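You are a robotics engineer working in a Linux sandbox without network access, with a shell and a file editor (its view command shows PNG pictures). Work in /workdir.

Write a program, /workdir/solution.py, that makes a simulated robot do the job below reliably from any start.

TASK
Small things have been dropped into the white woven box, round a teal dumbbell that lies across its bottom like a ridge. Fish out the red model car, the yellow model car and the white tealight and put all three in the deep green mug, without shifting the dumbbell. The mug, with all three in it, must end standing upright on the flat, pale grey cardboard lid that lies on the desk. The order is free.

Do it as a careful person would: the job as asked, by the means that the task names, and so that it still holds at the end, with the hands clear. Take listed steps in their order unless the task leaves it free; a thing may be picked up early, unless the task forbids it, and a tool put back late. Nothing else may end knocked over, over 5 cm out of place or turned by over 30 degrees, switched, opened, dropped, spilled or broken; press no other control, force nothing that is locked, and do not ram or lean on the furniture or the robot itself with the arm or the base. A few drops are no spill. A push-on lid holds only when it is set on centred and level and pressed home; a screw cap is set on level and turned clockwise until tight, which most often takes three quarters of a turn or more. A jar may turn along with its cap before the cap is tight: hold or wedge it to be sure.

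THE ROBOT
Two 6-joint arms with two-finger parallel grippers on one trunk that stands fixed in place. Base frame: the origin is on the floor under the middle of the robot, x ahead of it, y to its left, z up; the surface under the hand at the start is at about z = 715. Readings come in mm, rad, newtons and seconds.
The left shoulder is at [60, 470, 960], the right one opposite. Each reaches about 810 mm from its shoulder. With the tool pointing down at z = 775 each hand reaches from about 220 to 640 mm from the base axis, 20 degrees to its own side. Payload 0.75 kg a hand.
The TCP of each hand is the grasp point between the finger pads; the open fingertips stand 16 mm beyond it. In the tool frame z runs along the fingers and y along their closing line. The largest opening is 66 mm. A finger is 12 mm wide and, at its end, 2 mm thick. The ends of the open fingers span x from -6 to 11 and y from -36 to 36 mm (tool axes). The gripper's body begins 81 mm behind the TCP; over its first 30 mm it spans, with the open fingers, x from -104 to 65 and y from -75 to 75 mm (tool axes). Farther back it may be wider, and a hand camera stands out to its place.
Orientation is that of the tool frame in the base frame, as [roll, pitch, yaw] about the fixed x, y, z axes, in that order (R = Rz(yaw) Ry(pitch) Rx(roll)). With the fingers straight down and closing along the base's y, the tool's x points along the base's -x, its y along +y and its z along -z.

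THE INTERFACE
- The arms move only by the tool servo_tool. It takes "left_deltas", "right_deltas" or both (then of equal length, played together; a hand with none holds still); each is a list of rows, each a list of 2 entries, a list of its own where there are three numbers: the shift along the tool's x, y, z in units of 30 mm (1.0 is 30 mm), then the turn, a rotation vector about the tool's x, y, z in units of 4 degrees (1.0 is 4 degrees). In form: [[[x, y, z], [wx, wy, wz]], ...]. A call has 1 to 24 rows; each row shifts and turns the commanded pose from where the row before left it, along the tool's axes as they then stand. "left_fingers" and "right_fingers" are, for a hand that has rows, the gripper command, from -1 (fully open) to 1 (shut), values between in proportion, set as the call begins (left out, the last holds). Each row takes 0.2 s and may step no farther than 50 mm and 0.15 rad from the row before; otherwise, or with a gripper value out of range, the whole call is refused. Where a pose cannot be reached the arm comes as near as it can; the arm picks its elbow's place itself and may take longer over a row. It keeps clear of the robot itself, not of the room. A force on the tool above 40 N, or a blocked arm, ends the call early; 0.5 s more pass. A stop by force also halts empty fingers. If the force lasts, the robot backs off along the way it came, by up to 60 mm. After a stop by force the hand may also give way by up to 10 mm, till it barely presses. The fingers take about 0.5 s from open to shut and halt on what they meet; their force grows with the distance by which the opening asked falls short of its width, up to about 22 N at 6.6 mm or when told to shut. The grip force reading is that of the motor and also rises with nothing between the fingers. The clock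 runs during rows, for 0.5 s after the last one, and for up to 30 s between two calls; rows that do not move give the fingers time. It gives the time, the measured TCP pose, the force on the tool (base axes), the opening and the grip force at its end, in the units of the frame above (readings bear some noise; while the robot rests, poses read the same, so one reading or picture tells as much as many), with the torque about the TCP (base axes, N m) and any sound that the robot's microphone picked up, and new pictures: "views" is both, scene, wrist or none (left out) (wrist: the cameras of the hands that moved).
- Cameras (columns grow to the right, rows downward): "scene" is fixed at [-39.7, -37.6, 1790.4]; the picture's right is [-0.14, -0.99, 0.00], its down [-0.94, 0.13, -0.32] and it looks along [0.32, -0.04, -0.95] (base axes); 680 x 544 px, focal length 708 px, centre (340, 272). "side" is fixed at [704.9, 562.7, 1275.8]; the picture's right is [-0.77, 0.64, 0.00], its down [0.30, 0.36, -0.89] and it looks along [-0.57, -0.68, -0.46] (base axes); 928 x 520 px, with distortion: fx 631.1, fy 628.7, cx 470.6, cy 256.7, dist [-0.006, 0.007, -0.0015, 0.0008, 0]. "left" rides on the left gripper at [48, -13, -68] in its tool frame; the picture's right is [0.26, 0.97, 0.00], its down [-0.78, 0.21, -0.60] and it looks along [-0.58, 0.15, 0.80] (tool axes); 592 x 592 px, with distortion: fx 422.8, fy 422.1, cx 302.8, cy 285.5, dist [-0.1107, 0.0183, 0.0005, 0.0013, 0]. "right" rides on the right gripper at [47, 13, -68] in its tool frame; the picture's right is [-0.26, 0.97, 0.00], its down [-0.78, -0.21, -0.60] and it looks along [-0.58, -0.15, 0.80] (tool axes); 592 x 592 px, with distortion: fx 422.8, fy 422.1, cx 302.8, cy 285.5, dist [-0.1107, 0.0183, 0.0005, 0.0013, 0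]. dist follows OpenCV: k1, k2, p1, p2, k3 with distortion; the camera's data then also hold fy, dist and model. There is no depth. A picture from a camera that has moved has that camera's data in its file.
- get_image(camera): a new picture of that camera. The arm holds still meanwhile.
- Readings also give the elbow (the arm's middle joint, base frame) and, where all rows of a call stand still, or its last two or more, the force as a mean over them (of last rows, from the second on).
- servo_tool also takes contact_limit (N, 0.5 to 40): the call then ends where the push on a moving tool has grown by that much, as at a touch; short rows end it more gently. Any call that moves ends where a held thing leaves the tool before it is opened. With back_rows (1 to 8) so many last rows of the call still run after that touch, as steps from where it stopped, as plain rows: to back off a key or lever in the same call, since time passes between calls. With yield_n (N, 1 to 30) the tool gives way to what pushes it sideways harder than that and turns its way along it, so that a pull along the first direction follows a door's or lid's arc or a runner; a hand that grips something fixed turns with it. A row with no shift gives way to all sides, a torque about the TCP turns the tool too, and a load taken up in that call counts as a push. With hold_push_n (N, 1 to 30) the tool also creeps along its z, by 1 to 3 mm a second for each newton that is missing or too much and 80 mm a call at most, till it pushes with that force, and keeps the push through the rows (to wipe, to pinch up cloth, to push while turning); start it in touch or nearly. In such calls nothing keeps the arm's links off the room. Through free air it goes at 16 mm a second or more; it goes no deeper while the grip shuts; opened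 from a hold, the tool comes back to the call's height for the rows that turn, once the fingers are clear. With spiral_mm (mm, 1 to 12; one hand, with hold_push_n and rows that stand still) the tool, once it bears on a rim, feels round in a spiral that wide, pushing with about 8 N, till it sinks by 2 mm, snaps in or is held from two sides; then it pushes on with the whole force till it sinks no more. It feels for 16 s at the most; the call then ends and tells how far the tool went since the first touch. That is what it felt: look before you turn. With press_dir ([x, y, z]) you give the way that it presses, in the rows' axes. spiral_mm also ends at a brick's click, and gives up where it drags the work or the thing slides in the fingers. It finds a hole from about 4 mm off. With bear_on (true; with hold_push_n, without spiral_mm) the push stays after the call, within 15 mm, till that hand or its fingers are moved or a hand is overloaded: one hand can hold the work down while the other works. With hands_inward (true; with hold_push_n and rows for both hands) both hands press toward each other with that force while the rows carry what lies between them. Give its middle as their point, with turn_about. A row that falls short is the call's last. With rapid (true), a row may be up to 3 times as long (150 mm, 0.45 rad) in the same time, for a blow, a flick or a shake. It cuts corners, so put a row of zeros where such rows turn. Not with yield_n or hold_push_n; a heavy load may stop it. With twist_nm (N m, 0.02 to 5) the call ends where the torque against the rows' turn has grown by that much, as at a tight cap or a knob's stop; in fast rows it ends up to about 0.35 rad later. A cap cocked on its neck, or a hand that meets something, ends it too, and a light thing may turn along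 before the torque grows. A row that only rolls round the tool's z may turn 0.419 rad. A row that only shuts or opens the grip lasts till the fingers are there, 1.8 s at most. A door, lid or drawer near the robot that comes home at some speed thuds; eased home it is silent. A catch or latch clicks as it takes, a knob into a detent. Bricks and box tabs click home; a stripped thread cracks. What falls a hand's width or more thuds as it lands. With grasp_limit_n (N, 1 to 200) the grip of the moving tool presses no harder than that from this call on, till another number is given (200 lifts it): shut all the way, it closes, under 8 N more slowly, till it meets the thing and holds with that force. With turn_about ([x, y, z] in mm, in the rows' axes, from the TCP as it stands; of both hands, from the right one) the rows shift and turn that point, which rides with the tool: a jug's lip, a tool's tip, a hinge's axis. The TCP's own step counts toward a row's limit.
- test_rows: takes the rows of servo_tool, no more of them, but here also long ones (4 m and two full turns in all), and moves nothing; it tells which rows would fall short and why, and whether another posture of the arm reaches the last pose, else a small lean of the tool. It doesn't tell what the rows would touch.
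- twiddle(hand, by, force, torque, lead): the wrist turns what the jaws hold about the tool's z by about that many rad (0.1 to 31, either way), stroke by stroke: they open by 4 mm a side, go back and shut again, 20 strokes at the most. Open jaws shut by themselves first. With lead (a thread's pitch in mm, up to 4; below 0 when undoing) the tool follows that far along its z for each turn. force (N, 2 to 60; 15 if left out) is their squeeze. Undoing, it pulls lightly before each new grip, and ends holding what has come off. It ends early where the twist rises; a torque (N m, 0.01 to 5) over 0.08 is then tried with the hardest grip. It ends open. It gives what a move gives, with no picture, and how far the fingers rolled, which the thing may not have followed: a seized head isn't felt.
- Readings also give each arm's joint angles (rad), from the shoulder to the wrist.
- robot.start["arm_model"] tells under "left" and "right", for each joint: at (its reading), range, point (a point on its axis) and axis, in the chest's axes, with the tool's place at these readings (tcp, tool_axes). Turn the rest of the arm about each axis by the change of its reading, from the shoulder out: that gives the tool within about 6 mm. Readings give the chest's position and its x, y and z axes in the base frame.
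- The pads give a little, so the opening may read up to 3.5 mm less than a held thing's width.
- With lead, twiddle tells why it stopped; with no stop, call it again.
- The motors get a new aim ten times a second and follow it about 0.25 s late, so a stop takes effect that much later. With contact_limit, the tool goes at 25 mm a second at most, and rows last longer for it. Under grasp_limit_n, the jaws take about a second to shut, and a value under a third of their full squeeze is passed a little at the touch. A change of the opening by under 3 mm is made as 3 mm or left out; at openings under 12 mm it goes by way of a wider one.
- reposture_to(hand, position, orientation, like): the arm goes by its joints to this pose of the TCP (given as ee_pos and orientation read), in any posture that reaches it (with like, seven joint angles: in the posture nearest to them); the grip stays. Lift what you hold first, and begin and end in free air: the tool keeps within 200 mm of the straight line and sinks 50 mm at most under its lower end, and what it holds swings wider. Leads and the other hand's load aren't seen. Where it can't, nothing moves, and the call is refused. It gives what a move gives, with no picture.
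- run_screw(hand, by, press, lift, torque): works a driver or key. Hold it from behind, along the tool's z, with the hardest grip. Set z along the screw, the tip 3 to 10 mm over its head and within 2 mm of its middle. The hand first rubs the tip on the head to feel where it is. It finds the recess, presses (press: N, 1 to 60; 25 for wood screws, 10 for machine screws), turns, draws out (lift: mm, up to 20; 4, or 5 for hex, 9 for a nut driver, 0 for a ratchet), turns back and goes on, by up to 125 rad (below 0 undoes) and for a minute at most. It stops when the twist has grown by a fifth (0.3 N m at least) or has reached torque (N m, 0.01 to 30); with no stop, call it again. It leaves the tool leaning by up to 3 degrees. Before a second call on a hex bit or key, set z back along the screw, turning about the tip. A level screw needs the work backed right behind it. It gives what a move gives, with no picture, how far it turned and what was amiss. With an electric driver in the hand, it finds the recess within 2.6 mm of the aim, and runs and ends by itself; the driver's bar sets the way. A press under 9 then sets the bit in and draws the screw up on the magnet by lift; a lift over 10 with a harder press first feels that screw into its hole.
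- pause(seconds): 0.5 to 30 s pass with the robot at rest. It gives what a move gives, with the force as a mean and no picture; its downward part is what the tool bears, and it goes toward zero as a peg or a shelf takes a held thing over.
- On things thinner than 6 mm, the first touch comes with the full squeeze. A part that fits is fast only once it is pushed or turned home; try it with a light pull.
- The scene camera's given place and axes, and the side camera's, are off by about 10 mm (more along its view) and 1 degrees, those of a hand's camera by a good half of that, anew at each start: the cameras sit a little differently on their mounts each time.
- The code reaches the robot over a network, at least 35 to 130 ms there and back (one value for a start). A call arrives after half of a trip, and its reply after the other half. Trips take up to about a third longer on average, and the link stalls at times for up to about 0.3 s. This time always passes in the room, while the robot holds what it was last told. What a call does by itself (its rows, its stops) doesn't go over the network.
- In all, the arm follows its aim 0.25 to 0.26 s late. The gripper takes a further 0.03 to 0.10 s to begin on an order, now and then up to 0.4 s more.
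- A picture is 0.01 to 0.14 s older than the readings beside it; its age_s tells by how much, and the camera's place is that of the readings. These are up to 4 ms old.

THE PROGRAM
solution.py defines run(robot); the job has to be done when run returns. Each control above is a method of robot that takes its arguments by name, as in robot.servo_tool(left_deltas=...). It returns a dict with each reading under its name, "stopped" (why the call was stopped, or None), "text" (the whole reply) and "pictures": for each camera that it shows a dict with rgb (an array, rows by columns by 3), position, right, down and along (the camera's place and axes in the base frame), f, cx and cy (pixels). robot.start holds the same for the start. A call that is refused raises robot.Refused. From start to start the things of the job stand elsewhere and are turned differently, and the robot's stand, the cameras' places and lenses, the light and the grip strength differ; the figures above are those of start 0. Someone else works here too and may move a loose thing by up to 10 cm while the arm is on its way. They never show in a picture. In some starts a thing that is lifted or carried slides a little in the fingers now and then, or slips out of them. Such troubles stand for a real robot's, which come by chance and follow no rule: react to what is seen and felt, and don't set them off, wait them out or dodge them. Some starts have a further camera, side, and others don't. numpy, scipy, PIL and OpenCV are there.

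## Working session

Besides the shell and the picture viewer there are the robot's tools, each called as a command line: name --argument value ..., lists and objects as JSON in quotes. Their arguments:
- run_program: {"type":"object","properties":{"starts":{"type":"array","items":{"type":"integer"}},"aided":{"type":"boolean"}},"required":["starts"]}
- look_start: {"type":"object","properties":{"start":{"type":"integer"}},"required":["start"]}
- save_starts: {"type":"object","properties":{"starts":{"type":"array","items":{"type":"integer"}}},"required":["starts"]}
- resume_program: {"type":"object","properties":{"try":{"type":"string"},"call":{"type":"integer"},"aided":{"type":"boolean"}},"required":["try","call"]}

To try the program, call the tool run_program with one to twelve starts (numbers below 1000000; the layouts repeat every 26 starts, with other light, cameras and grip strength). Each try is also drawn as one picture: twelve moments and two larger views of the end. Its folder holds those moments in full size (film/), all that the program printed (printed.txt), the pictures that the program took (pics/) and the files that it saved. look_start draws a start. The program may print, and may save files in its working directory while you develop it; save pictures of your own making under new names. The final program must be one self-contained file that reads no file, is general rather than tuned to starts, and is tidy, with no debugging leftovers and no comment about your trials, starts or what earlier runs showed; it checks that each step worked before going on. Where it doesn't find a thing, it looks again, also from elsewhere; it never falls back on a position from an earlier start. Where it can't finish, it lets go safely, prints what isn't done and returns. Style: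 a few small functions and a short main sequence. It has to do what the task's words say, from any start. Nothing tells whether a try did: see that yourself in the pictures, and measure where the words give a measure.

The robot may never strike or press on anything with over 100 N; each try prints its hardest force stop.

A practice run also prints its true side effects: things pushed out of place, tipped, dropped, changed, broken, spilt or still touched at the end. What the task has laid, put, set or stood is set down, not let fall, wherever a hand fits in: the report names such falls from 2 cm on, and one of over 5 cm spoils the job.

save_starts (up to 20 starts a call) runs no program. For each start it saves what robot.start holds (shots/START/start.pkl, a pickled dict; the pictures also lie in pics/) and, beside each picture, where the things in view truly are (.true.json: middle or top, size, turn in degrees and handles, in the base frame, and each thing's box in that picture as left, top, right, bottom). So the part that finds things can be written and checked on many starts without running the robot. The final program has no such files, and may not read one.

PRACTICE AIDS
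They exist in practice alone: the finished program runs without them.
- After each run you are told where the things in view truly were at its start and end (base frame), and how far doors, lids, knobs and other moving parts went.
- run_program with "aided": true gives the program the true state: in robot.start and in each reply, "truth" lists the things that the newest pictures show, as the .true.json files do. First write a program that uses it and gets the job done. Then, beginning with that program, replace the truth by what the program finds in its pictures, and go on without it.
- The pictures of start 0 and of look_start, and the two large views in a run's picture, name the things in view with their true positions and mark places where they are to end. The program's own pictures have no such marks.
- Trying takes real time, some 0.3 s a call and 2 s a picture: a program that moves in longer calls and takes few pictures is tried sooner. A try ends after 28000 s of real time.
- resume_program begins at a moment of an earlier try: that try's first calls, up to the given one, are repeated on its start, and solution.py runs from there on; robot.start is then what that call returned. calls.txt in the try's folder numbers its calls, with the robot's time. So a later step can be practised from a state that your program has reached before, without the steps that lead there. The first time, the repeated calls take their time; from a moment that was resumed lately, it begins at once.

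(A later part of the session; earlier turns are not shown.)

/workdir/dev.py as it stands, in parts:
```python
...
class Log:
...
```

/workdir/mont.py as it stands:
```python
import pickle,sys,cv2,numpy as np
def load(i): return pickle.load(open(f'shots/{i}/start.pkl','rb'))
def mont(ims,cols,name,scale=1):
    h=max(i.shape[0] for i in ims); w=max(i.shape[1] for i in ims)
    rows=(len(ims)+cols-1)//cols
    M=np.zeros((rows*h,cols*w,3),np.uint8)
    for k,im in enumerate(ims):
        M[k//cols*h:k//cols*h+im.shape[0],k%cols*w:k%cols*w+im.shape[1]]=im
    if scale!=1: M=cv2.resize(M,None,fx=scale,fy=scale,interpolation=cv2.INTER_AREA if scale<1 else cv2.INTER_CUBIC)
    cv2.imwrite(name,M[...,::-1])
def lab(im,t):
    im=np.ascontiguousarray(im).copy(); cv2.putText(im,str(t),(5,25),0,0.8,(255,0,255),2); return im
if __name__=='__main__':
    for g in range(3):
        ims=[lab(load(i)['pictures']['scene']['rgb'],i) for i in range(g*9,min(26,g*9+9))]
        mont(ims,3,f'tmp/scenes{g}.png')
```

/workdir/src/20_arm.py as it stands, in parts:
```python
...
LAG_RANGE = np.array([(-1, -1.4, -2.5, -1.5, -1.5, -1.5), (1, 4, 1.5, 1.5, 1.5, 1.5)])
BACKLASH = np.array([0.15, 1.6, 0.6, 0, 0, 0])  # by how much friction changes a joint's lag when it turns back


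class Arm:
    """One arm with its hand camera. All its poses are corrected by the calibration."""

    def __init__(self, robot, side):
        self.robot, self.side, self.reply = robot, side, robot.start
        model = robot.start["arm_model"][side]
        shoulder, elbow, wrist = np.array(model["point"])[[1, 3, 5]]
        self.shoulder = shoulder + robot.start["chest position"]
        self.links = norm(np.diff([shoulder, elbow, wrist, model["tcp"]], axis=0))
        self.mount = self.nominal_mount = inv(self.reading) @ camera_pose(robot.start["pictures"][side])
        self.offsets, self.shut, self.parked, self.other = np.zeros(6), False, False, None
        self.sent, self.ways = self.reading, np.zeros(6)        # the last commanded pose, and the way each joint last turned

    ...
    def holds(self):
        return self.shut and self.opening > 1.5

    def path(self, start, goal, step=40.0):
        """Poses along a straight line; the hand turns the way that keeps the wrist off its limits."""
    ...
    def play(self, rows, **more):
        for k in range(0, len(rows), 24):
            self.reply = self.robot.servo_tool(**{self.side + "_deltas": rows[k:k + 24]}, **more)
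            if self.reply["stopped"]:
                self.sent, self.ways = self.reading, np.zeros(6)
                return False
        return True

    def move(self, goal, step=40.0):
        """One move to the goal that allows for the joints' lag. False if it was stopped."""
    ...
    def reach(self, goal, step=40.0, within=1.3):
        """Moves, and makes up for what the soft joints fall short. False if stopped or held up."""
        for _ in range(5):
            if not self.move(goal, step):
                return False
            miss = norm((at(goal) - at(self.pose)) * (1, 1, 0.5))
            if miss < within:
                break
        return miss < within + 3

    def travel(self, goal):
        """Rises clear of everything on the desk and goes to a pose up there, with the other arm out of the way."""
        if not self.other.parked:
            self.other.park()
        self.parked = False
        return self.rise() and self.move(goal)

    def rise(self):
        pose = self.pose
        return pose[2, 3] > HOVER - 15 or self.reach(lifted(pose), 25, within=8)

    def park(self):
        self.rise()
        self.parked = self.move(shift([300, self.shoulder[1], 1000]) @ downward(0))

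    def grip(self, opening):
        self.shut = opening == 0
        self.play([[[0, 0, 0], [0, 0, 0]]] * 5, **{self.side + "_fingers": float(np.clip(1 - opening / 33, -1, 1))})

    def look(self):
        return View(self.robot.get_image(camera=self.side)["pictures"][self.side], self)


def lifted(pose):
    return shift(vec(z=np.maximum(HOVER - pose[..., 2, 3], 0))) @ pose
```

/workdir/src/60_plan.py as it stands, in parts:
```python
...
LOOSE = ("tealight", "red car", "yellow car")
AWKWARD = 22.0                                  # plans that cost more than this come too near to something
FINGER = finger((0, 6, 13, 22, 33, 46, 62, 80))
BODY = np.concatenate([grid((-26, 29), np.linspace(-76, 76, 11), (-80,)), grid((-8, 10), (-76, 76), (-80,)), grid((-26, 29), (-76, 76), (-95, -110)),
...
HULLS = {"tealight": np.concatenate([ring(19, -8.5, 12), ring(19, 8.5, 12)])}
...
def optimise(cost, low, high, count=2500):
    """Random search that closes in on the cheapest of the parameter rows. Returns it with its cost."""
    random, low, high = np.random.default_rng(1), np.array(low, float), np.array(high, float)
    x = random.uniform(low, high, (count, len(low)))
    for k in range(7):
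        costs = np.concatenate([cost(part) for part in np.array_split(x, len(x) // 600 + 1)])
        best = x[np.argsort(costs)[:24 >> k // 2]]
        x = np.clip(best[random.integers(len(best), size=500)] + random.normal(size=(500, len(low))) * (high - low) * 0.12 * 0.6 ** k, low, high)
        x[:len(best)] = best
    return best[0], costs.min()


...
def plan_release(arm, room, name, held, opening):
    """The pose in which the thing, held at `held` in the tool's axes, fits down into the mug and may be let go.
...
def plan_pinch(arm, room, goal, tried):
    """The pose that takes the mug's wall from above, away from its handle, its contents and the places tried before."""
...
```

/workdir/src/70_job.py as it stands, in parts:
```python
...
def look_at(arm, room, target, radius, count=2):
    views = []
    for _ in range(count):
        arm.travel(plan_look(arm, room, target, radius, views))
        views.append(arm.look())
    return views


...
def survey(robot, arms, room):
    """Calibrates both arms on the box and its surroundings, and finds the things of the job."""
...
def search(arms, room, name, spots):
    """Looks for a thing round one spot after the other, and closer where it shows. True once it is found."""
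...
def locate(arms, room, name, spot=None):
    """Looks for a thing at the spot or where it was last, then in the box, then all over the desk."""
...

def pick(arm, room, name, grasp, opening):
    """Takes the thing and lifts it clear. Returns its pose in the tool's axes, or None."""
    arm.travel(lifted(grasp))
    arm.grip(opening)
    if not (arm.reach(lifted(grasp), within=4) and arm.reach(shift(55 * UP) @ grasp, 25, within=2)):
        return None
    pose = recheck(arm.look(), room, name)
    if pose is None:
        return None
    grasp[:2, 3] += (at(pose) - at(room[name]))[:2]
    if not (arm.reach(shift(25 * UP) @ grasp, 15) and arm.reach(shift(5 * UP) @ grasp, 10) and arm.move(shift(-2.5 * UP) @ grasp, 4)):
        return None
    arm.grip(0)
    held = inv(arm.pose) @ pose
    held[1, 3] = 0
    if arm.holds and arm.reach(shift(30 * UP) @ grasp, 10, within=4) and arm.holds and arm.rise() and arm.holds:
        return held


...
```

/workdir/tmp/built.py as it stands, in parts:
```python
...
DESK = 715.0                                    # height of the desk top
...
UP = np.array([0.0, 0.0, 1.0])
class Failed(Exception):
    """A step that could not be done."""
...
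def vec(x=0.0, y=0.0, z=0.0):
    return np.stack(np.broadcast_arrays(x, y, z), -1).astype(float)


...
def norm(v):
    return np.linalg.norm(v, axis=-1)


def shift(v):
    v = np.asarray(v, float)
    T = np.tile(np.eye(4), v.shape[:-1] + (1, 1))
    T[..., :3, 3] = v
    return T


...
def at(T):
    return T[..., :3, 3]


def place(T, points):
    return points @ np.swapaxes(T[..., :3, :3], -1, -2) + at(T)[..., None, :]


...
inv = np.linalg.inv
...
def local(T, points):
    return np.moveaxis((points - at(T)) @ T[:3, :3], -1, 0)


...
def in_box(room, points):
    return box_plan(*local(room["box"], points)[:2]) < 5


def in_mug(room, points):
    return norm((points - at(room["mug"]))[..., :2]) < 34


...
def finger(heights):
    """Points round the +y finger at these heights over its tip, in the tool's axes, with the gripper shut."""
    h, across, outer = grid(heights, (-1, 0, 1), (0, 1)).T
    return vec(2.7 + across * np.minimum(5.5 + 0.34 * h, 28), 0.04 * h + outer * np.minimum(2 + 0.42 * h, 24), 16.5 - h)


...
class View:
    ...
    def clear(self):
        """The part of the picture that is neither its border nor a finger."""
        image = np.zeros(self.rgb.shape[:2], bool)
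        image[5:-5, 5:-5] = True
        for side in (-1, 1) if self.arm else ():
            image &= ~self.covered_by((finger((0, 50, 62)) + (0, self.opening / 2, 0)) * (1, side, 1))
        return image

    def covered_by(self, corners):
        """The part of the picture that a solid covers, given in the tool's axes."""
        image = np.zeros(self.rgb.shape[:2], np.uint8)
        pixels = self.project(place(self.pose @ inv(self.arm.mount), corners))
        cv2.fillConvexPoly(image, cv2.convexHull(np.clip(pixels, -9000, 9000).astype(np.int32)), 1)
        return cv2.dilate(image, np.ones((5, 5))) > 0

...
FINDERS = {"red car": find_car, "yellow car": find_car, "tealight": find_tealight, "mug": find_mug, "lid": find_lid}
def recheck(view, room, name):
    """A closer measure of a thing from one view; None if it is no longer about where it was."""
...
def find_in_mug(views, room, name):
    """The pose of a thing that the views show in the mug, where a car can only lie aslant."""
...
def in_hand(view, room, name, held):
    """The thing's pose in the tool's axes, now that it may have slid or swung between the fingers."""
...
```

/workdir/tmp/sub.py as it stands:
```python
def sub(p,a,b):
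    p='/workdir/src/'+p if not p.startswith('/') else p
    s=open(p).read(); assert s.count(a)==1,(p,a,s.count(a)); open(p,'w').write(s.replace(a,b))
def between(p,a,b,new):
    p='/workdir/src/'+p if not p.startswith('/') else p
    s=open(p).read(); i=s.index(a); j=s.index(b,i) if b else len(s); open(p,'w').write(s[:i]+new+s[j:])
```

resume_program --try "011_start33" --call 137 --aided true

```text
start 33: the program ran to its end; ended at 256 s after 20 calls; force stops 0; side effects: none; picture: runs/013_start33/film.png
truly, at the start (base frame, mm): model car middle [380.0, 180.0, 738.0], turned -90.0 degrees; mug middle [396.0, -146.0, 762.0], turned 39.0 degrees; model car middle [340.0, 20.0, 738.0], turned -90.0 degrees; tealight middle [420.0, 20.0, 731.0], turned -90.0 degrees; box lid middle [358.0, -377.0, 721.0], turned -145.0 degrees; dumbbell middle [380.0, 100.0, 756.0], turned 0.0 degrees; woven box middle [380.0, 100.0, 782.0], turned -90.0 degrees; model car rear wheels middle [340.0, 39.0, 729.0], turned to -0.0 degrees (shut 0.0, open 360.0); model car front wheels middle [340.0, 1.0, 729.0], turned to -0.0 degrees (shut 0.0, open 360.0); model car front wheels middle [380.0, 161.0, 729.0], turned to -0.0 degrees (shut 0.0, open 360.0); model car rear wheels middle [380.0, 199.0, 729.0], turned to -0.0 degrees (shut 0.0, open 360.0); start key middle [557.0, -145.0, 751.0], slid to -0.0 (shut 0.0, open 2.0); timer dial middle [575.0, -65.0, 759.0], turned to 0.0 degrees (shut 0.0, open 270.0); massage ball middle [610.0, 90.0, 752.0], turned -90.0 degrees; stretch timer middle [570.0, -100.0, 733.0], turned -90.0 degrees
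truly, at the end (base frame, mm): model car middle [352.0, 183.0, 738.0], turned -90.0 degrees; mug middle [396.0, -146.0, 762.0], turned 39.0 degrees; model car middle [383.0, -142.0, 769.0], turned -121.0 degrees; tealight middle [373.0, -165.0, 730.0], turned -55.0 degrees; box lid middle [358.0, -377.0, 721.0], turned -145.0 degrees; dumbbell middle [380.0, 100.0, 756.0], turned 0.0 degrees; model car front wheels middle [352.0, 164.0, 729.0], turned to -38.6 degrees (shut 0.0, open 360.0); model car rear wheels middle [352.0, 202.0, 729.0], turned to -51.9 degrees (shut 0.0, open 360.0); woven box middle [380.0, 100.0, 782.0], turned -90.0 degrees; massage ball middle [610.0, 170.0, 752.0], turned -90.0 degrees; ball tray middle [610.0, 130.0, 730.0], turned -90.0 degrees; massage ball middle [610.0, 90.0, 752.0], turned -90.0 degrees; dumbbell middle [640.0, 300.0, 741.0], turned 5.0 degrees; model car rear wheels middle [391.0, -145.0, 788.0], turned to 8.3 degrees (shut 0.0, open 360.0); timer dial middle [575.0, -65.0, 759.0], turned to 0.0 degrees (shut 0.0, open 270.0); model car front wheels middle [386.0, -152.0, 751.0], turned to -4.1 degrees (shut 0.0, open 360.0)
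truly, parts that move: model car rear wheels turns from 0 (shut) to 360 (open) degrees: -0 at the start, -0 to -0 on the way, -0 at the end; model car front wheels turns from 0 (shut) to 360 (open) degrees: -0 at the start, -0 to -0 on the way, -0 at the end; model car front wheels turns from 0 (shut) to 360 (open) degrees: -0 at the start, -0 to -0 on the way, -0 at the end; model car rear wheels turns from 0 (shut) to 360 (open) degrees: -0 at the start, -0 to -0 on the way, -0 at the end; start key slides from 0 (shut) to 2 (open) mm: -0 at the start, -0 to -0 on the way, -0 at the end; timer dial turns from 0 (shut) to 270 (open) degrees: 0 at the start, 0 to 0 on the way, 0 at the end; model car front wheels turns from 0 (shut) to 360 (open) degrees: -218.9 at the start, -219.5 to -218.8 on the way, -219.5 at the end; model car rear wheels turns from 0 (shut) to 360 (open) degrees: -231.8 at the start, -232 to -231.5 on the way, -232 at the end
   mv [297.6 198.3 910. ] [ 0.7 -1.5 -5.9] [0.3 0.4 0.4] [ 1. -1.  1.]
   mv [297.6 198.3 910. ] [-0.5  0.1 -3.8] [0.1 2.6 0.2] [1. 1. 1.]
   mv [297.6 198.3 808.4] [ 1.3 -0.5  6.4] [0.1 0.2 0.3] [ 1. -1.  1.]
   mv [297.6 198.3 808.4] [ 0.   0.3 -0.1] [ 0.1 -0.1 -0.1] [ 1. -1.  1.]
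True True
   mv [297.6 198.3 783.4] [-1.2  1.  -0.7] [ 0.1 -0.1 -1. ] [ 1. -1. -1.]
   mv [297.6 198.3 783.4] [ 1.  -1.3 -1.4] [ 0.1  0.2 -0.6] [ 1. -1. -1.]
   mv [297.6 198.3 783.4] [-0.2 -0.2 -1.4] [0.1 2.1 0.2] [1. 1. 1.]
   mv [297.6 198.3 768.4] [-0.6  0.1  2.2] [0.2 0.2 0.1] [ 1. -1.  1.]
True True [-0.6  0.1  7.2] [0.9 0.6 1.4]
  [-2.5, 1.8, 9.8] [-0.7  0.7  0.4]
odel car [294 209 738] y-90 t0 ; odel ca
 , 1.0]] [-0.4, -0.5, 8.5] [-0.6  0.8  0.3]
odel car [294 209 738] y-90 t0 ; odel ca
 [-15.1, 13.1, 9.8] [ 25.9 -12.9  -0.1]
odel car [321 196 738] y-90 t0 ; odel car [ 383 -142  769] y-121 t94 ; tealight [ 373 -165  730] y-55 t0 ; dumbbell [380 100 756] y0 t0 ; oven box [380 100 782]
 [-17.7, 14.3, 9.0] [ 56.6 -26.7  -0.2]
odel car [352 182 738] y-90 t0 ; odel car [ 383 -142  769] y-121 t94 ; tealight [ 373 -165  730] y-55 t0 ; dumbbell [380 100 756] y0 t0 ; oven box [380 100 782]
[ 55.3 -22.6   3.6] None
[ 54.6 -20.5  18.3] None
```

```bash
cd /workdir && grep -v "fit_solid\|find_outline" runs/011_start28/trace.txt | grep -B9 -A3 "MOVED dumbbell" | cut -c1-170; for s in 27 29 35 46; do grep -A40 "> carry_mug" runs/011_start$s/trace.txt | grep "grip 0\|plan_pinch\|set_down" | cut -c1-150; done; grep -A40 "> carry_mug" runs/011_start27/trace.txt | grep -v "find_outline" | cut -c1-170 | head -30
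```

```text
  278     plan_pinch#35 R  [ 275.8 -298.9  823. ] () -> <[ 272.9 -132.   799.1] y117 l0,-0> 0s 
  302      grip 0 -> 3.5 at [ 274.7 -132.9  797.6] lag [ 0.2 -4.2 -6.5]
  312    > set_down R <[ 240.1 -314.8  810.8] y117 l0,-1>
  317    < set_down -> None 0s TRUE [ 275.6 -302.9  823. ] y117 t0
  262     plan_pinch#35 R  [ 372.  -371.8  823. ] () -> <[404.5 -70.8 799.1] y145 l3,-2> 0s 
  285      grip 0 -> 3.6 at [404.3 -69.8 797.7] lag [-3.7 -2.5 -6.4]
  296    > set_down R <[ 391.7 -339.7  812. ] y145 l3,-2>
  263     plan_pinch#35 R  [ 367.2 -303.6  823. ] () -> <[439.1 -39.9 800. ] y77 l-2,-9> 0s 
  278      grip 0 -> 5.0 at [440.2 -40.4 801.7] lag [-1.5 -3.7 -9.8]
  314     plan_pinch#39 R  [ 414.4 -363.6  823. ] () -> <[ 433.3 -111.9  801.7] y-28 l0,-0> 0s 
  333      grip 0 -> 4.8 at [ 431.4 -111.9  799.6] lag [-2.1 -1.2 -5.6]
  278   > carry_mug R  [ 275.8 -298.9  823. ] ()
  278     plan_pinch#35 R  [ 275.8 -298.9  823. ] () -> <[ 272.9 -132.   799.1] y117 l0,-0> 0s 
  294      grip 28 -> 28.0 at [ 272.1 -132.3  909.3] lag [0.6 0.  6.9]
  297      reach <[ 272.9 -132.   854.1] y117 l0,-0> True err [ 0.5 -0.3 -1.5] lag [-0.4 -3.5 -7.5] n 2 w 28.0
  297     recheck#36 v44  mug -> <[ 310.9 -116.4  809.8] y120 t0 sx0> 0s TRUE [ 310.1 -118.1  810. ] y122 t0
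  299      reach <[ 275.1 -131.9  829.1] y117 l0,-0> True err [-0.6  0.6  0.9] lag [-0.  -4.5 -8.2] n 1 w 28.0
  300      reach <[ 275.1 -131.9  799.1] y117 l0,-0> True err [-0.2 -0.6 -0.1] lag [-0.1 -4.5 -7.9] n 1 w 28.0
  302    ** MOVED model car [ 309. -116.  786.] [ 306. -121.  786.] yaw -77.0 tilt 11
  302    ** MOVED mug [ 300. -102.  762.] [ 298. -106.  762.] yaw 117.0 tilt 0
  302    ** MOVED model car [ 308. -116.  760.] [ 306. -120.  759.] yaw 109.0 tilt 21
  302    ** MOVED tealight [ 312. -118.  730.] [ 309. -124.  730.] yaw -101.0 tilt 0
  302      grip 0 -> 3.5 at [ 274.7 -132.9  797.6] lag [ 0.2 -4.2 -6.5]
  304    ** MOVED mug [ 298. -106.  762.] [ 297. -109.  782.] yaw 118.0 tilt 1
  304    ** MOVED model car [ 306. -121.  786.] [ 304. -123.  778.] yaw 110.0 tilt 21
  304    ** MOVED tealight [ 309. -124.  730.] [ 307. -128.  750.] yaw -101.0 tilt 1
  305    ** MOVED mug [ 297. -109.  782.] [ 298. -106.  790.] yaw 118.0 tilt 0
  305    ** MOVED tealight [ 307. -128.  750.] [ 308. -124.  758.] yaw -101.0 tilt 0
  305      reach <[ 274.7 -132.9  825.8] y117 l0,-1> True err [-0.  -0.  -0.1] lag [ 5.6  5.3 16.6] n 2 w 3.5
  307    ** MOVED mug [ 298. -106.  790.] [ 288. -163.  793.] yaw 118.0 tilt 0
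  307    ** MOVED model car [ 305. -120.  787.] [ 296. -178.  790.] yaw 110.0 tilt 21
  307    ** MOVED tealight [ 308. -124.  758.] [ 299. -181.  761.] yaw -101.0 tilt 0
  308    ** MOVED mug [ 288. -163.  793.] [ 286. -167.  791.] yaw 118.0 tilt 0
  308    ** MOVED model car [ 296. -178.  790.] [ 293. -182.  787.] yaw 110.0 tilt 21
  308    ** MOVED tealight [ 299. -181.  761.] [ 296. -186.  759.] yaw -101.0 tilt 0
  308      reach <[ 263.  -193.7  825.8] y117 l0,-1> True err [-0.5 -0.9  0.4] lag [2.6 0.9 9.6] n 2 w 3.5
  310    ** MOVED mug [ 286. -167.  791.] [ 275. -227.  785.] yaw 117.0 tilt 3
  310    ** MOVED tealight [ 296. -186.  759.] [ 285. -247.  754.] yaw -102.0 tilt 3
  310      reach <[ 251.2 -254.5  825.8] y117 l0,-1> True err [-0.6  1.6  1.3] lag [ 3.2 -0.9  6.6] n 1 w 3.5
  312    ** MOVED mug [ 275. -227.  785.] [ 264. -288.  786.] yaw 118.0 tilt 2
  312    ** MOVED tealight [ 285. -247.  754.] [ 275. -308.  755.] yaw -101.0 tilt 2
```

```bash
cd /workdir && grep -n "dumbbell\|woven\|STOP\|False" runs/011_start28/trace.txt | cut -c1-170 | head; python - <<'E'
import sys; sys.path.insert(0,'.')
from dev import *
L=Log(11,28); last=None
for v in L.V:
    t=[x['centre'] for x in v.truth.get('woven box',[])]
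    if t and t!=last: print(v.n,t); last=t
E
grep -v "fit_solid\|find_outline" runs/011_start28/trace.txt | grep "recheck\|plan_\|reach.*n [345]" | cut -c1-170; sed -n '/> carry_mug/,$p' runs/011_start27/trace.txt | grep -v "find_outline\|MOVED model\|MOVED tea" | cut -c1-170 | sed -n 19,40p
```

```text
4:   11   glimpse_dumbbell [394.4 164.4 765. ]
41:  134  < fetch -> False 1s TRUE [382.  38. 731.] y-88 t0
0 [[380.0, 150.0, 782.0]]
24 [[377.0, 150.0, 782.0]]
   85   plan_grasp#6 L  tealight -> (<[413.5  75.8 744.3] y90 l-8,9> 55.14 10.30) 1s 
   85   plan_grasp#7 R  tealight -> (<[416.3  62.8 743.7] y94 l-7,-40> 42.87 74.33) 1s 
  119     recheck#8 v23  tealight -> <[418.   70.5 731.3] y0 t0 sx0> 0s TRUE [420.  70. 731.] y-90 t0
  134   plan_grasp#10 L  tealight -> (<[374.9  39.9 745. ] y-64 l-7,26> 59.16 17.40) 1s 
  134   plan_grasp#11 R  tealight -> (<[375.7  31.4 744.9] y-2 l-27,2> 62.00 97.04) 1s 
  146     recheck#12 v26  tealight -> <[379.7  38.6 730.9] y0 t0 sx0> 0s TRUE [382.  38. 731.] y-88 t0
  151      reach <[374.   40.5 750. ] y-64 l-7,26> True err [-0.7 -0.4 -0.6] lag [1.7 0.4 7.6] n 4 w 58.8
  157     plan_release#14 L  tealight <[ 5.6  0.  13.7] y-66 l26,5> 44.90 -> (<[367.7 -88.6 827. ] y-52 l-20,20> 3.56) 0s 
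  162     recheck#16 v28  mug -> <[366.2 -86.1 810.3] y148 t0 sx0> 0s TRUE [371.5 -88.5 810. ] y150 t0
  165      reach <[366.6 -86.8 867. ] y-52 l-20,20> True err [ 0.4 -0.4 -0.9] lag [-0.9  1.8  8.4] n 3 w 36.9
  169      reach <[366.6 -86.8 845. ] y-52 l-20,20> True err [-0.7 -1.6 -0.9] lag [-0.5  1.  14.2] n 5 w 36.9
  184   plan_grasp#19 L  red car -> (<[339.1  75.9 743.6] y87 l11,16> 45.14 6.18) 1s 
  184   plan_grasp#20 R  red car -> (<[339.3  65.2 744.5] y-89 l-9,-13> 58.12 20.69) 1s 
  193     recheck#21 v31  red car -> <[334.9  70.7 734.9] y90 t3 sx2> 0s TRUE [378. 230. 738.] y-90 t0 ; [337.  70. 738.] y-90 t0
  203     plan_release#23 L  red car <[ 1.7 -0.3  7.4] y5 t27 sx25> 37 -> (<[365.1 -87.9 828.6] y-21 l-36,15> 1.53) 0s 
  209     recheck#25 v33  mug -> <[368.7 -87.6 809.7] y148 t0 sx0> 0s TRUE [371.5 -88.5 810. ] y150 t0
  214      reach <[365.7 -87.2 868.6] y-21 l-36,15> True err [-0.7  0.9 -4.8] lag [-0.2 -1.5 23. ] n 5 w 27.3
  219      reach <[365.7 -87.2 846.6] y-21 l-36,15> True err [-0.4 -1.3 -1.5] lag [-0.1 -1.9 19.3] n 5 w 27.3
  233   plan_grasp#27 L  yellow car -> (<[381.3 225.5 740.3] y-91 l-0,-16> 60.96 2.03) 1s 
  246     recheck#28 v36  yellow car -> <[376.  230.2 733. ] y89 t1 sx1> 0s TRUE [378. 230. 738.] y-90 t0 ; [367. -90. 752.] y160 t31
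  252      reach <[378.9 225.  745.3] y-91 l-0,-16> True err [ 2.3 -1.6  1.4] lag [ 6.2 -3.5 11.7] n 5 w 61.1
  258     plan_release#30 L  yellow car <[ 5.9 -0.3  8. ] y-180 l-15,0> 37 -> (<[368.7 -91.3 830.6] y-25 l-41,15> 2.62) 0s 
  265     recheck#32 v38  mug -> <[368.2 -87.3 810.7] y148 t0 sx0> 0s TRUE [371.3 -88.8 810. ] y149 t0
  270      reach <[369.  -90.3 870.6] y-25 l-41,15> True err [ 1.5 -3.1  0.2] lag [ 1.6 -3.3 26.6] n 5 w 26.8
  335     plan_pinch#40 R  [ 379.7 -251.7  823. ] () -> <[ 327.4 -102.4  799.5] y112 l6,-14> 0s 
  346     recheck#41 v49  mug -> <[367.6 -90.5 809.1] y148 t0 sx0> 0s TRUE [371.3 -88.8 810. ] y149 t0
  312      reach <[ 239.5 -315.3  825.8] y117 l0,-1> True err [0.5 0.5 1.9] lag [ 2.1 -1.4  3.4] n 1 w 3.5
  312    > set_down R <[ 240.1 -314.8  810.8] y117 l0,-1>
  313     ** MOVED mug [ 264. -288.  786.] [ 265. -288.  777.] yaw 117.0 tilt 2
  313       reach <[ 240.1 -314.8  816.8] y117 l0,-1> True err [1.1 0.2 1.7] lag [-1.3 -3.7 -3.8] n 1 w 3.5
  317     !! STOP stopped in row 1 (right hand): the force on the tool passed its limit at 40 N (the readings are from after the stop); th call 186
  317    < set_down -> None 0s TRUE [ 275.6 -302.9  823. ] y117 t0
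  320      grip 28 -> 27.6 at [ 242.6 -313.5  815.4] lag [-0.2 -0.1 -0.3]
  322      reach <[ 242.6 -313.5  910. ] y116 l-1,-1> True err [ 0.5  2.4 -1.1] lag [2.7 0.3 7.2] n 1 w 27.6
  323      grip 66 -> 65.5 at [ 243.4 -310.9  910.5] lag [2.4 0.1 5.6]
  323   < carry_mug -> None 1s TRUE [ 275.6 -302.9  823. ] y117 t0
  323   > locate (L R)  lid
  323    > search (L R)  lid ([ 275.8 -298.9  726.1] [ 310. -250.  730.] [ 310. -450.  730.] [310. -50. 730.]..)
  330      find_lid#37 (v45 v46)  lid [ 275.8 -298.9  726.1] 170 -> <[ 276.1 -296.5  726.1] y174 t0 sx0> 2s TRUE [ 275. -299.  721.] y174 t0
  330    < search -> (v45 v46) 2s TRUE [ 275. -299.  721.] y174 t0
  330   < locate -> (v45 v46) 2s TRUE [ 275. -299.  721.] y174 t0
  330   > locate (L R)  mug
  330    > search (L R)  mug ([ 278.7 -297.2  809.8] [ 310. -250.  730.] [ 310. -450.  730.] [310. -50. 730.]..)
  337      find_mug#38 (v47 v48)  mug [ 278.7 -297.2  809.8] 170 -> <[ 276.3 -300.6  821.9] y116 t0 sx0> 1s TRUE [ 275.6 -302.9  823. ] y117 t0
  337    < search -> (v47 v48) 1s TRUE [ 275.6 -302.9  823. ] y117 t0
  337   < locate -> (v47 v48) 1s TRUE [ 275.6 -302.9  823. ] y117 t0
  337  < stand_on_lid -> None 34s 
```

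```bash
cd /workdir && sed -n 22,41p runs/011_start28/trace.txt | cut -c1-170; grep "MOVED\|recheck.*None" runs/011_start{27,29,31,32,34,35,36,46}/trace.txt | grep -v "mug\|wheels" | awk '{print}' | grep "recheck" | cut -c1-190
```

```text
  117      grip 55 -> 55.1 at [415.   77.6 912.9] lag [ 0.4 -0.5 -4.2]
  118      reach <[413.5  75.8 910. ] y90 l-8,9> True err [ 1.8 -0.8  2.9] lag [-2.2  1.1 -8.3] n 1 w 55.1
  119      reach <[413.5  75.8 799.3] y90 l-8,9> True err [ 0.  -1.5  1. ] lag [-3.4  4.  -9. ] n 1 w 55.1
  119     find_outline (<[418.   70.5 731.3] y0 t0 sx0> 0.45)
  119     recheck#8 v23  tealight -> <[418.   70.5 731.3] y0 t0 sx0> 0s TRUE [420.  70. 731.] y-90 t0
  121    ** MOVED tealight [420.  70. 731.] [386.  38. 731.] yaw -88.0 tilt 0
  121      reach <[413.7  75.6 769.3] y90 l-8,9> True err [-1.1  0.2 -0.4] lag [-2.6  4.2 -8.5] n 1 w 55.1
  122      reach <[413.7  75.6 749.3] y90 l-8,9> True err [-0.4  0.1  0.2] lag [-2.5  4.4 -8.6] n 1 w 55.1
  125      grip 0 -> 0.0 at [415.1  75.  741.5] lag [-0.5  1.3 -4.7]
  125   < pick -> None 0s TRUE [386.  38. 731.] y-88 t0
  127     grip 55 -> 54.3 at [421.2  75.5 744. ] lag [-6.6  0.7 -7.2]
  129     reach <[421.2  75.5 910. ] y90 l-9,10> True err [-3.4 -3.5 -8.1] lag [ 1.5 -1.4 19.3] n 1 w 54.6
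  130     grip 66 -> 65.8 at [418.1  70.8 904.6] lag [ 1.2 -0.3 16.6]
  130   > locate (L R)  tealight [421.2  75.5 735. ]
  130    > search (L R)  tealight ([421.2  75.5 735. ] [377.   70.1 735. ] [378.9 230.1 735. ] [316.9  60.8 735. ]..)
  134      find_outline (<[380.7  37.9 729.8] y0 t0 sx0> 0.62)
  134      find_tealight#9 (v24 v25)  tealight [421.2  75.5 735. ] 170 -> <[380.7  37.9 729.8] y0 t0 sx0> 0s TRUE [382.  38. 731.] y-88 t0
  134    < search -> (v24 v25) 1s TRUE [382.  38. 731.] y-88 t0
  134   < locate -> (v24 v25) 1s TRUE [382.  38. 731.] y-88 t0
  134  < fetch -> False 1s TRUE [382.  38. 731.] y-88 t0
runs/011_start36/trace.txt:  155     recheck#17 v28  red car -> None 0s TRUE [381. 230. 738.] y-90 t0 ; [395.  45. 738.] y-91 t0
```

```bash
cd /workdir && cp src/70_job.py tmp/70_job_old.py && python - <<'E'
import sys; sys.path.insert(0,'tmp')
from sub import *
sub('20_arm.py','BACKLASH = np.array([0.15, 1.6, 0.6, 0, 0, 0])','BACKLASH = np.array([0.15, 1.8, 0.7, 0, 0, 0])')
sub('20_arm.py','''        for _ in range(5):
            if not self.move(goal, step):
                return False
            miss = norm((at(goal) - at(self.pose)) * (1, 1, 0.5))
            if miss < within:
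                break
        return miss < within + 3
''','''        miss = np.inf
        for _ in range(4):
            if not self.move(goal, step):
                return False
            before, miss = miss, norm((at(goal) - at(self.pose)) * (1, 1, 0.5))
            if miss < within or miss > max(0.8 * before, within + 3):
                break
        return miss < within + 3
''')
sub('20_arm.py','''        self.offsets, self.shut, self.parked, self.other = np.zeros(6), False, False, None
''','''        self.offsets, self.parked, self.other = np.zeros(6), False, None
        self.taken = None                                       # the pose and opening from which the fingers were shut
''')
sub('20_arm.py','return self.shut and self.opening > 1.5','return self.taken is not None and self.opening > 1.5')
between('20_arm.py','    def grip(','    def look(','''    def grip(self, opening):
        self.taken = (self.pose, self.opening) if opening == 0 else None
        self.play([STILL] * 5, **{self.side + "_fingers": float(np.clip(1 - opening / 33, -1, 1))})

    def withdraw(self):
        """Sets anything that the hand still holds down where it was taken, then rises and opens."""
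        if self.holds:
            pose, opening = self.taken
            if self.travel(lifted(pose)) and self.reach(lifted(pose), within=3) and self.reach(shift(30 * UP) @ pose, 25):
                self.reach(shift(3 * UP) @ pose, 8, within=2)
            self.grip(opening)
        self.rise()
        self.grip(66)

    def drag(self, way):
        """Presses lightly on what is under the fingertips, draws it along and rises."""
        axes = self.pose[:3, :3]
        press = dict(hold_push_n=2, press_dir=(-UP @ axes).tolist())
        if self.play([STILL] * 12, **press):
            self.play([STILL] * 4 + [[(way @ axes / 30 / 16).tolist(), [0, 0, 0]]] * 16, **press)
        self.sent, self.ways = self.reading, np.zeros(6)
        self.rise()
        self.sent, self.ways = self.reading, np.zeros(6)        # pressing has shifted the commanded pose, so it is set anew
        self.reply = self.robot.reposture_to(hand=self.side, position=self.reply[self.side + "_ee_pos"], like=self.reply[self.side + "_joint angles"],
                                             orientation=self.reply[self.side + "_orientation"])

''')
sub('20_arm.py','\n\n\nclass Arm','\nSTILL = [[0, 0, 0], [0, 0, 0]]\n\n\nclass Arm')
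sub('60_plan.py','''    random, low, high = np.random.default_rng(1), np.array(low, float), np.array(high, float)
    x = random.uniform''','''    low, high = np.array(low, float), np.array(high, float)
    x = RANDOM.uniform''')
sub('60_plan.py','''        x = np.clip(best[random.integers(len(best), size=500)] + random.normal(size=(500, len(low))) * (high - low) * 0.12 * 0.6 ** k, low, high)
''','''        x = np.clip(RANDOM.normal(RANDOM.choice(best, 500), (high - low) * 0.12 * 0.6 ** k), low, high)
''')
sub('60_plan.py','FINGER = finger(','RANDOM = np.random.default_rng(1)\nFINGER = finger(')
between('70_job.py','def pick(',None,'''def approach(arm, room, name, pose, opening):
    """Brings the fingers down to just over the pose, which a close look at the thing first sets right.
    Returns the pose as set right, or None if the thing has gone or the way is blocked."""
    arm.travel(lifted(pose))
    arm.grip(opening)
    if arm.reach(lifted(pose), within=4) and arm.reach(shift(55 * UP) @ pose, 25, within=2):
        found = recheck(arm.look(), room, name)
        if found is not None:
            pose, room[name] = shift((at(found) - at(room[name])) * (1, 1, 0)) @ pose, found
            if arm.reach(shift(27 * UP) @ pose, 14) and arm.reach(shift(6 * UP) @ pose, 10):
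                return pose


def rake(arm, room, name, pose, way):
    """Draws a thing that the fingers can't get round into the open, and finds it there."""
    if approach(arm, room, name, pose, 0) is not None:
        arm.drag(way)
        room[name] = shift(way) @ room[name]
    arm.rise()
    arm.grip(66)


def pick(arm, room, name, grasp, opening):
    """Takes the thing and lifts it clear. Returns its pose in the tool's axes, or None."""
    grasp = approach(arm, room, name, grasp, opening)
    if grasp is not None and arm.move(shift(-2 * UP) @ grasp, 4):
        arm.grip(0)
        held = inv(arm.pose) @ room[name]
        held[1, 3] = 0
        if arm.holds and arm.reach(shift(30 * UP) @ grasp, 10, within=4) and arm.holds and arm.rise() and arm.holds:
            return held


def drop_in(arm, room, name, held):
    """Lowers the held thing into the mug and lets go. False if it is lost, or the mug is gone or out of reach."""
    opening = max(arm.opening + 8, 37)
    for _ in range(4):
        held = in_hand(arm.look(), room, name, held)
        release, cost = plan_release(arm, room, name, held, opening)
        if cost > AWKWARD or not arm.holds:
            return False
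        before = release @ shift(vec(z=-65))
        if arm.travel(lifted(before)) and arm.reach(before, 25, within=3):
            mug = mug_past(arm, room, name, held)
            if mug is None:
                continue
            release[:2, 3] += 0.7 * (at(mug) - at(room["mug"]))[:2]
            if arm.reach(shift(40 * UP) @ release, 15) and arm.reach(shift(18 * UP) @ release, 10) and arm.holds:
                arm.reach(release, 6, within=3)
                mug_past(arm, room, name, held)
                arm.grip(opening)
                return True
    return False


def mug_past(arm, room, name, held):
    """The mug as seen past the held thing; None if either of them has shifted."""
    view = arm.look()
    hull, before = (place(pose, HULLS[name]) for pose in (in_hand(view, room, name, held), held))
    view.clear &= ~view.covered_by(hull)
    if norm(hull.max(0) - before.max(0)) < 5:
        return recheck(view, room, "mug")


def lies_in_mug(arm, room, name):
    pose = find_in_mug(look_at(arm, room, at(room["mug"]) - 55 * UP, 15), room, name)
    if pose is not None:
        room[name] = pose
    return pose is not None


def fetch(arms, arm, room, name, grasp, opening):
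    """One try at getting a thing into the mug. If it isn't there afterwards, it is found anew."""
    held = pick(arm, room, name, grasp, opening)
    del room[name]
    dropped = held is not None and drop_in(arm, room, name, held)
    kept = held is not None and arm.holds
    below = vec(*at(grasp if kept else arm.pose)[:2], DESK + 20)
    arm.withdraw()
    if held is not None and norm((below - at(room["mug"]))[:2]) < 110 and lies_in_mug(arm, room, name):
        return True
    if dropped:
        return not search(arms, room, name, [below])
    relocate(arms, room, name, below)
    if kept:
        bring_mug_near(arms, room)
    return False


def relocate(arms, room, name, spot=None):
    """Finds a thing anew, and with it its neighbours, which may have been pushed."""
    views = locate(arms, room, name, spot)
    for other in LOOSE:
        if other != name and other in room and norm(at(room[other]) - at(room[name])) < 130 and not in_mug(room, at(room[other])):
            pose = FINDERS[other](views, room, other, at(room[other]), 100)
            room[other] = room[other] if pose is None else pose


def bring_mug_near(arms, room):
    """Finds the mug anew, and stands it beside the box if the left hand can't reach over it."""
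    goal, tried = at(room["box"]) + (-40, -235, 95), []
    for _ in range(3):
        locate(arms, room, "mug")
        if norm((at(room["mug"]) - arms[0].shoulder)[:2]) < 700 or norm(at(room["mug"]) - goal) < 25:
            return
        carry_mug(arms[1], room, goal, tried)


def easiest(planner, arms, room, name):
    """The cheapest plan of an arm that is near enough, as (cost, arm, plan)."""
    plans = [(arm, planner(arm, room, name)) for arm in arms if arm is arms[0] or not in_box(room, at(room[name]))]
    return min(((plan[-1], arm, plan[:-1]) for arm, plan in plans), key=lambda entry: entry[0])


def fill_mug(arms, room, todo):
    """Takes the things in their order. One that is hard to get is raked, and at last left for later."""
    tries = dict.fromkeys(todo, 0)
    while todo:
        name = min(todo, key=lambda other: tries[other] // 5)
        tries[name] += 1
        if tries[name] > 10:
            raise Failed(f"the {name} could not be fetched")
        if name not in room:
            locate(arms, room, name)
        cost, arm, plan = easiest(plan_grasp, arms, room, name)
        if cost < AWKWARD and tries[name] % 4:
            if fetch(arms, arm, room, name, *plan):
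                todo.remove(name)
            continue
        cost, arm, plan = easiest(plan_rake, arms, room, name)
        if cost < 2 * AWKWARD:
            rake(arm, room, name, *plan)
        relocate(arms, room, name)


def carry_mug(arm, room, goal, tried):
    """Takes the mug by its wall, carries it low and stands it so that the middle of its rim comes to the goal."""
    tried.append(plan_pinch(arm, room, goal, tried))
    pinch = approach(arm, room, "mug", tried[-1], 28)
    if pinch is not None and arm.reach(pinch, 8, within=2):
        arm.grip(0)
        held = inv(arm.pose) @ room["mug"]
        for rim in np.linspace(at(room["mug"]), goal, int(norm(goal - at(room["mug"])) / 70) + 2):
            if not (arm.holds and arm.reach(shift(vec(*rim[:2], DESK + 123) - at(arm.pose @ held)) @ arm.pose, 12, within=2)):
                break
        room["mug"] = arm.pose @ held
        if arm.holds:
            down = shift((goal[2] - room["mug"][2, 3]) * UP) @ arm.pose
            arm.reach(shift(5 * UP) @ down, 8, within=2)
            arm.move(shift(-3 * UP) @ down, 3)
        arm.grip(28)
    arm.withdraw()


def stand_on_lid(arms, room):
    tried = []
    for _ in range(6):
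        locate(arms, room, "lid")
        views = locate(arms, room, "mug")
        x, y, _ = local(room["lid"], at(room["mug"]))
        if abs(x) < 42 and abs(y) < 57:
            return
        for name in LOOSE[1:]:
            pose = find_in_mug(views, room, name)
            room[name] = room[name] if pose is None else pose
        carry_mug(arms[1], room, vec(*at(room["lid"])[:2], DESK + 108), tried)
    raise Failed("the mug could not be stood on the lid")


def run(robot):
    arms = [Arm(robot, "left"), Arm(robot, "right")]
    arms[0].other, arms[1].other = arms[::-1]
    room, todo = {}, list(LOOSE)
    try:
        survey(robot, arms, room)
        if "mug" not in room:
            locate(arms, room, "mug")
        fill_mug(arms, room, todo)
        stand_on_lid(arms, room)
    except (Failed, robot.Refused) as failure:
        print(f"Stopped: {failure}. Not done:", *[f"the {name} into the mug," for name in todo], "the mug onto the lid.")
        for arm in arms:
            arm.withdraw()
    for arm in arms:
        arm.park()
''')
E
grep -n "shut\b" src/*.py | head; sed -n 1,200p src/70_job.py | grep -n "def " | head -30
```

```text
src/15_shapes.py:79:    """Points round the +y finger at these heights over its tip, in the tool's axes, with the gripper shut."""
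src/20_arm.py:22:        self.taken = None                                       # the pose and opening from which the fingers were shut
src/60_plan.py:108:    """The pose in which the shut fingertips rest on the thing, and the way from there to a place with more room."""
11:def nearer(arms, point):
15:def look_at(arm, room, target, radius, count=2):
23:def look_round(arm, target):
33:def glimpse_dumbbell(robot, arms, room):
44:def survey(robot, arms, room):
66:def search(arms, room, name, spots):
80:def locate(arms, room, name, spot=None):
92:def approach(arm, room, name, pose, opening):
105:def rake(arm, room, name, pose, way):
114:def pick(arm, room, name, grasp, opening):
125:def drop_in(arm, room, name, held):
147:def mug_past(arm, room, name, held):
156:def lies_in_mug(arm, room, name):
163:def fetch(arms, arm, room, name, grasp, opening):
181:def relocate(arms, room, name, spot=None):
190:def bring_mug_near(arms, room):
200:def easiest(planner, arms, room, name):
```

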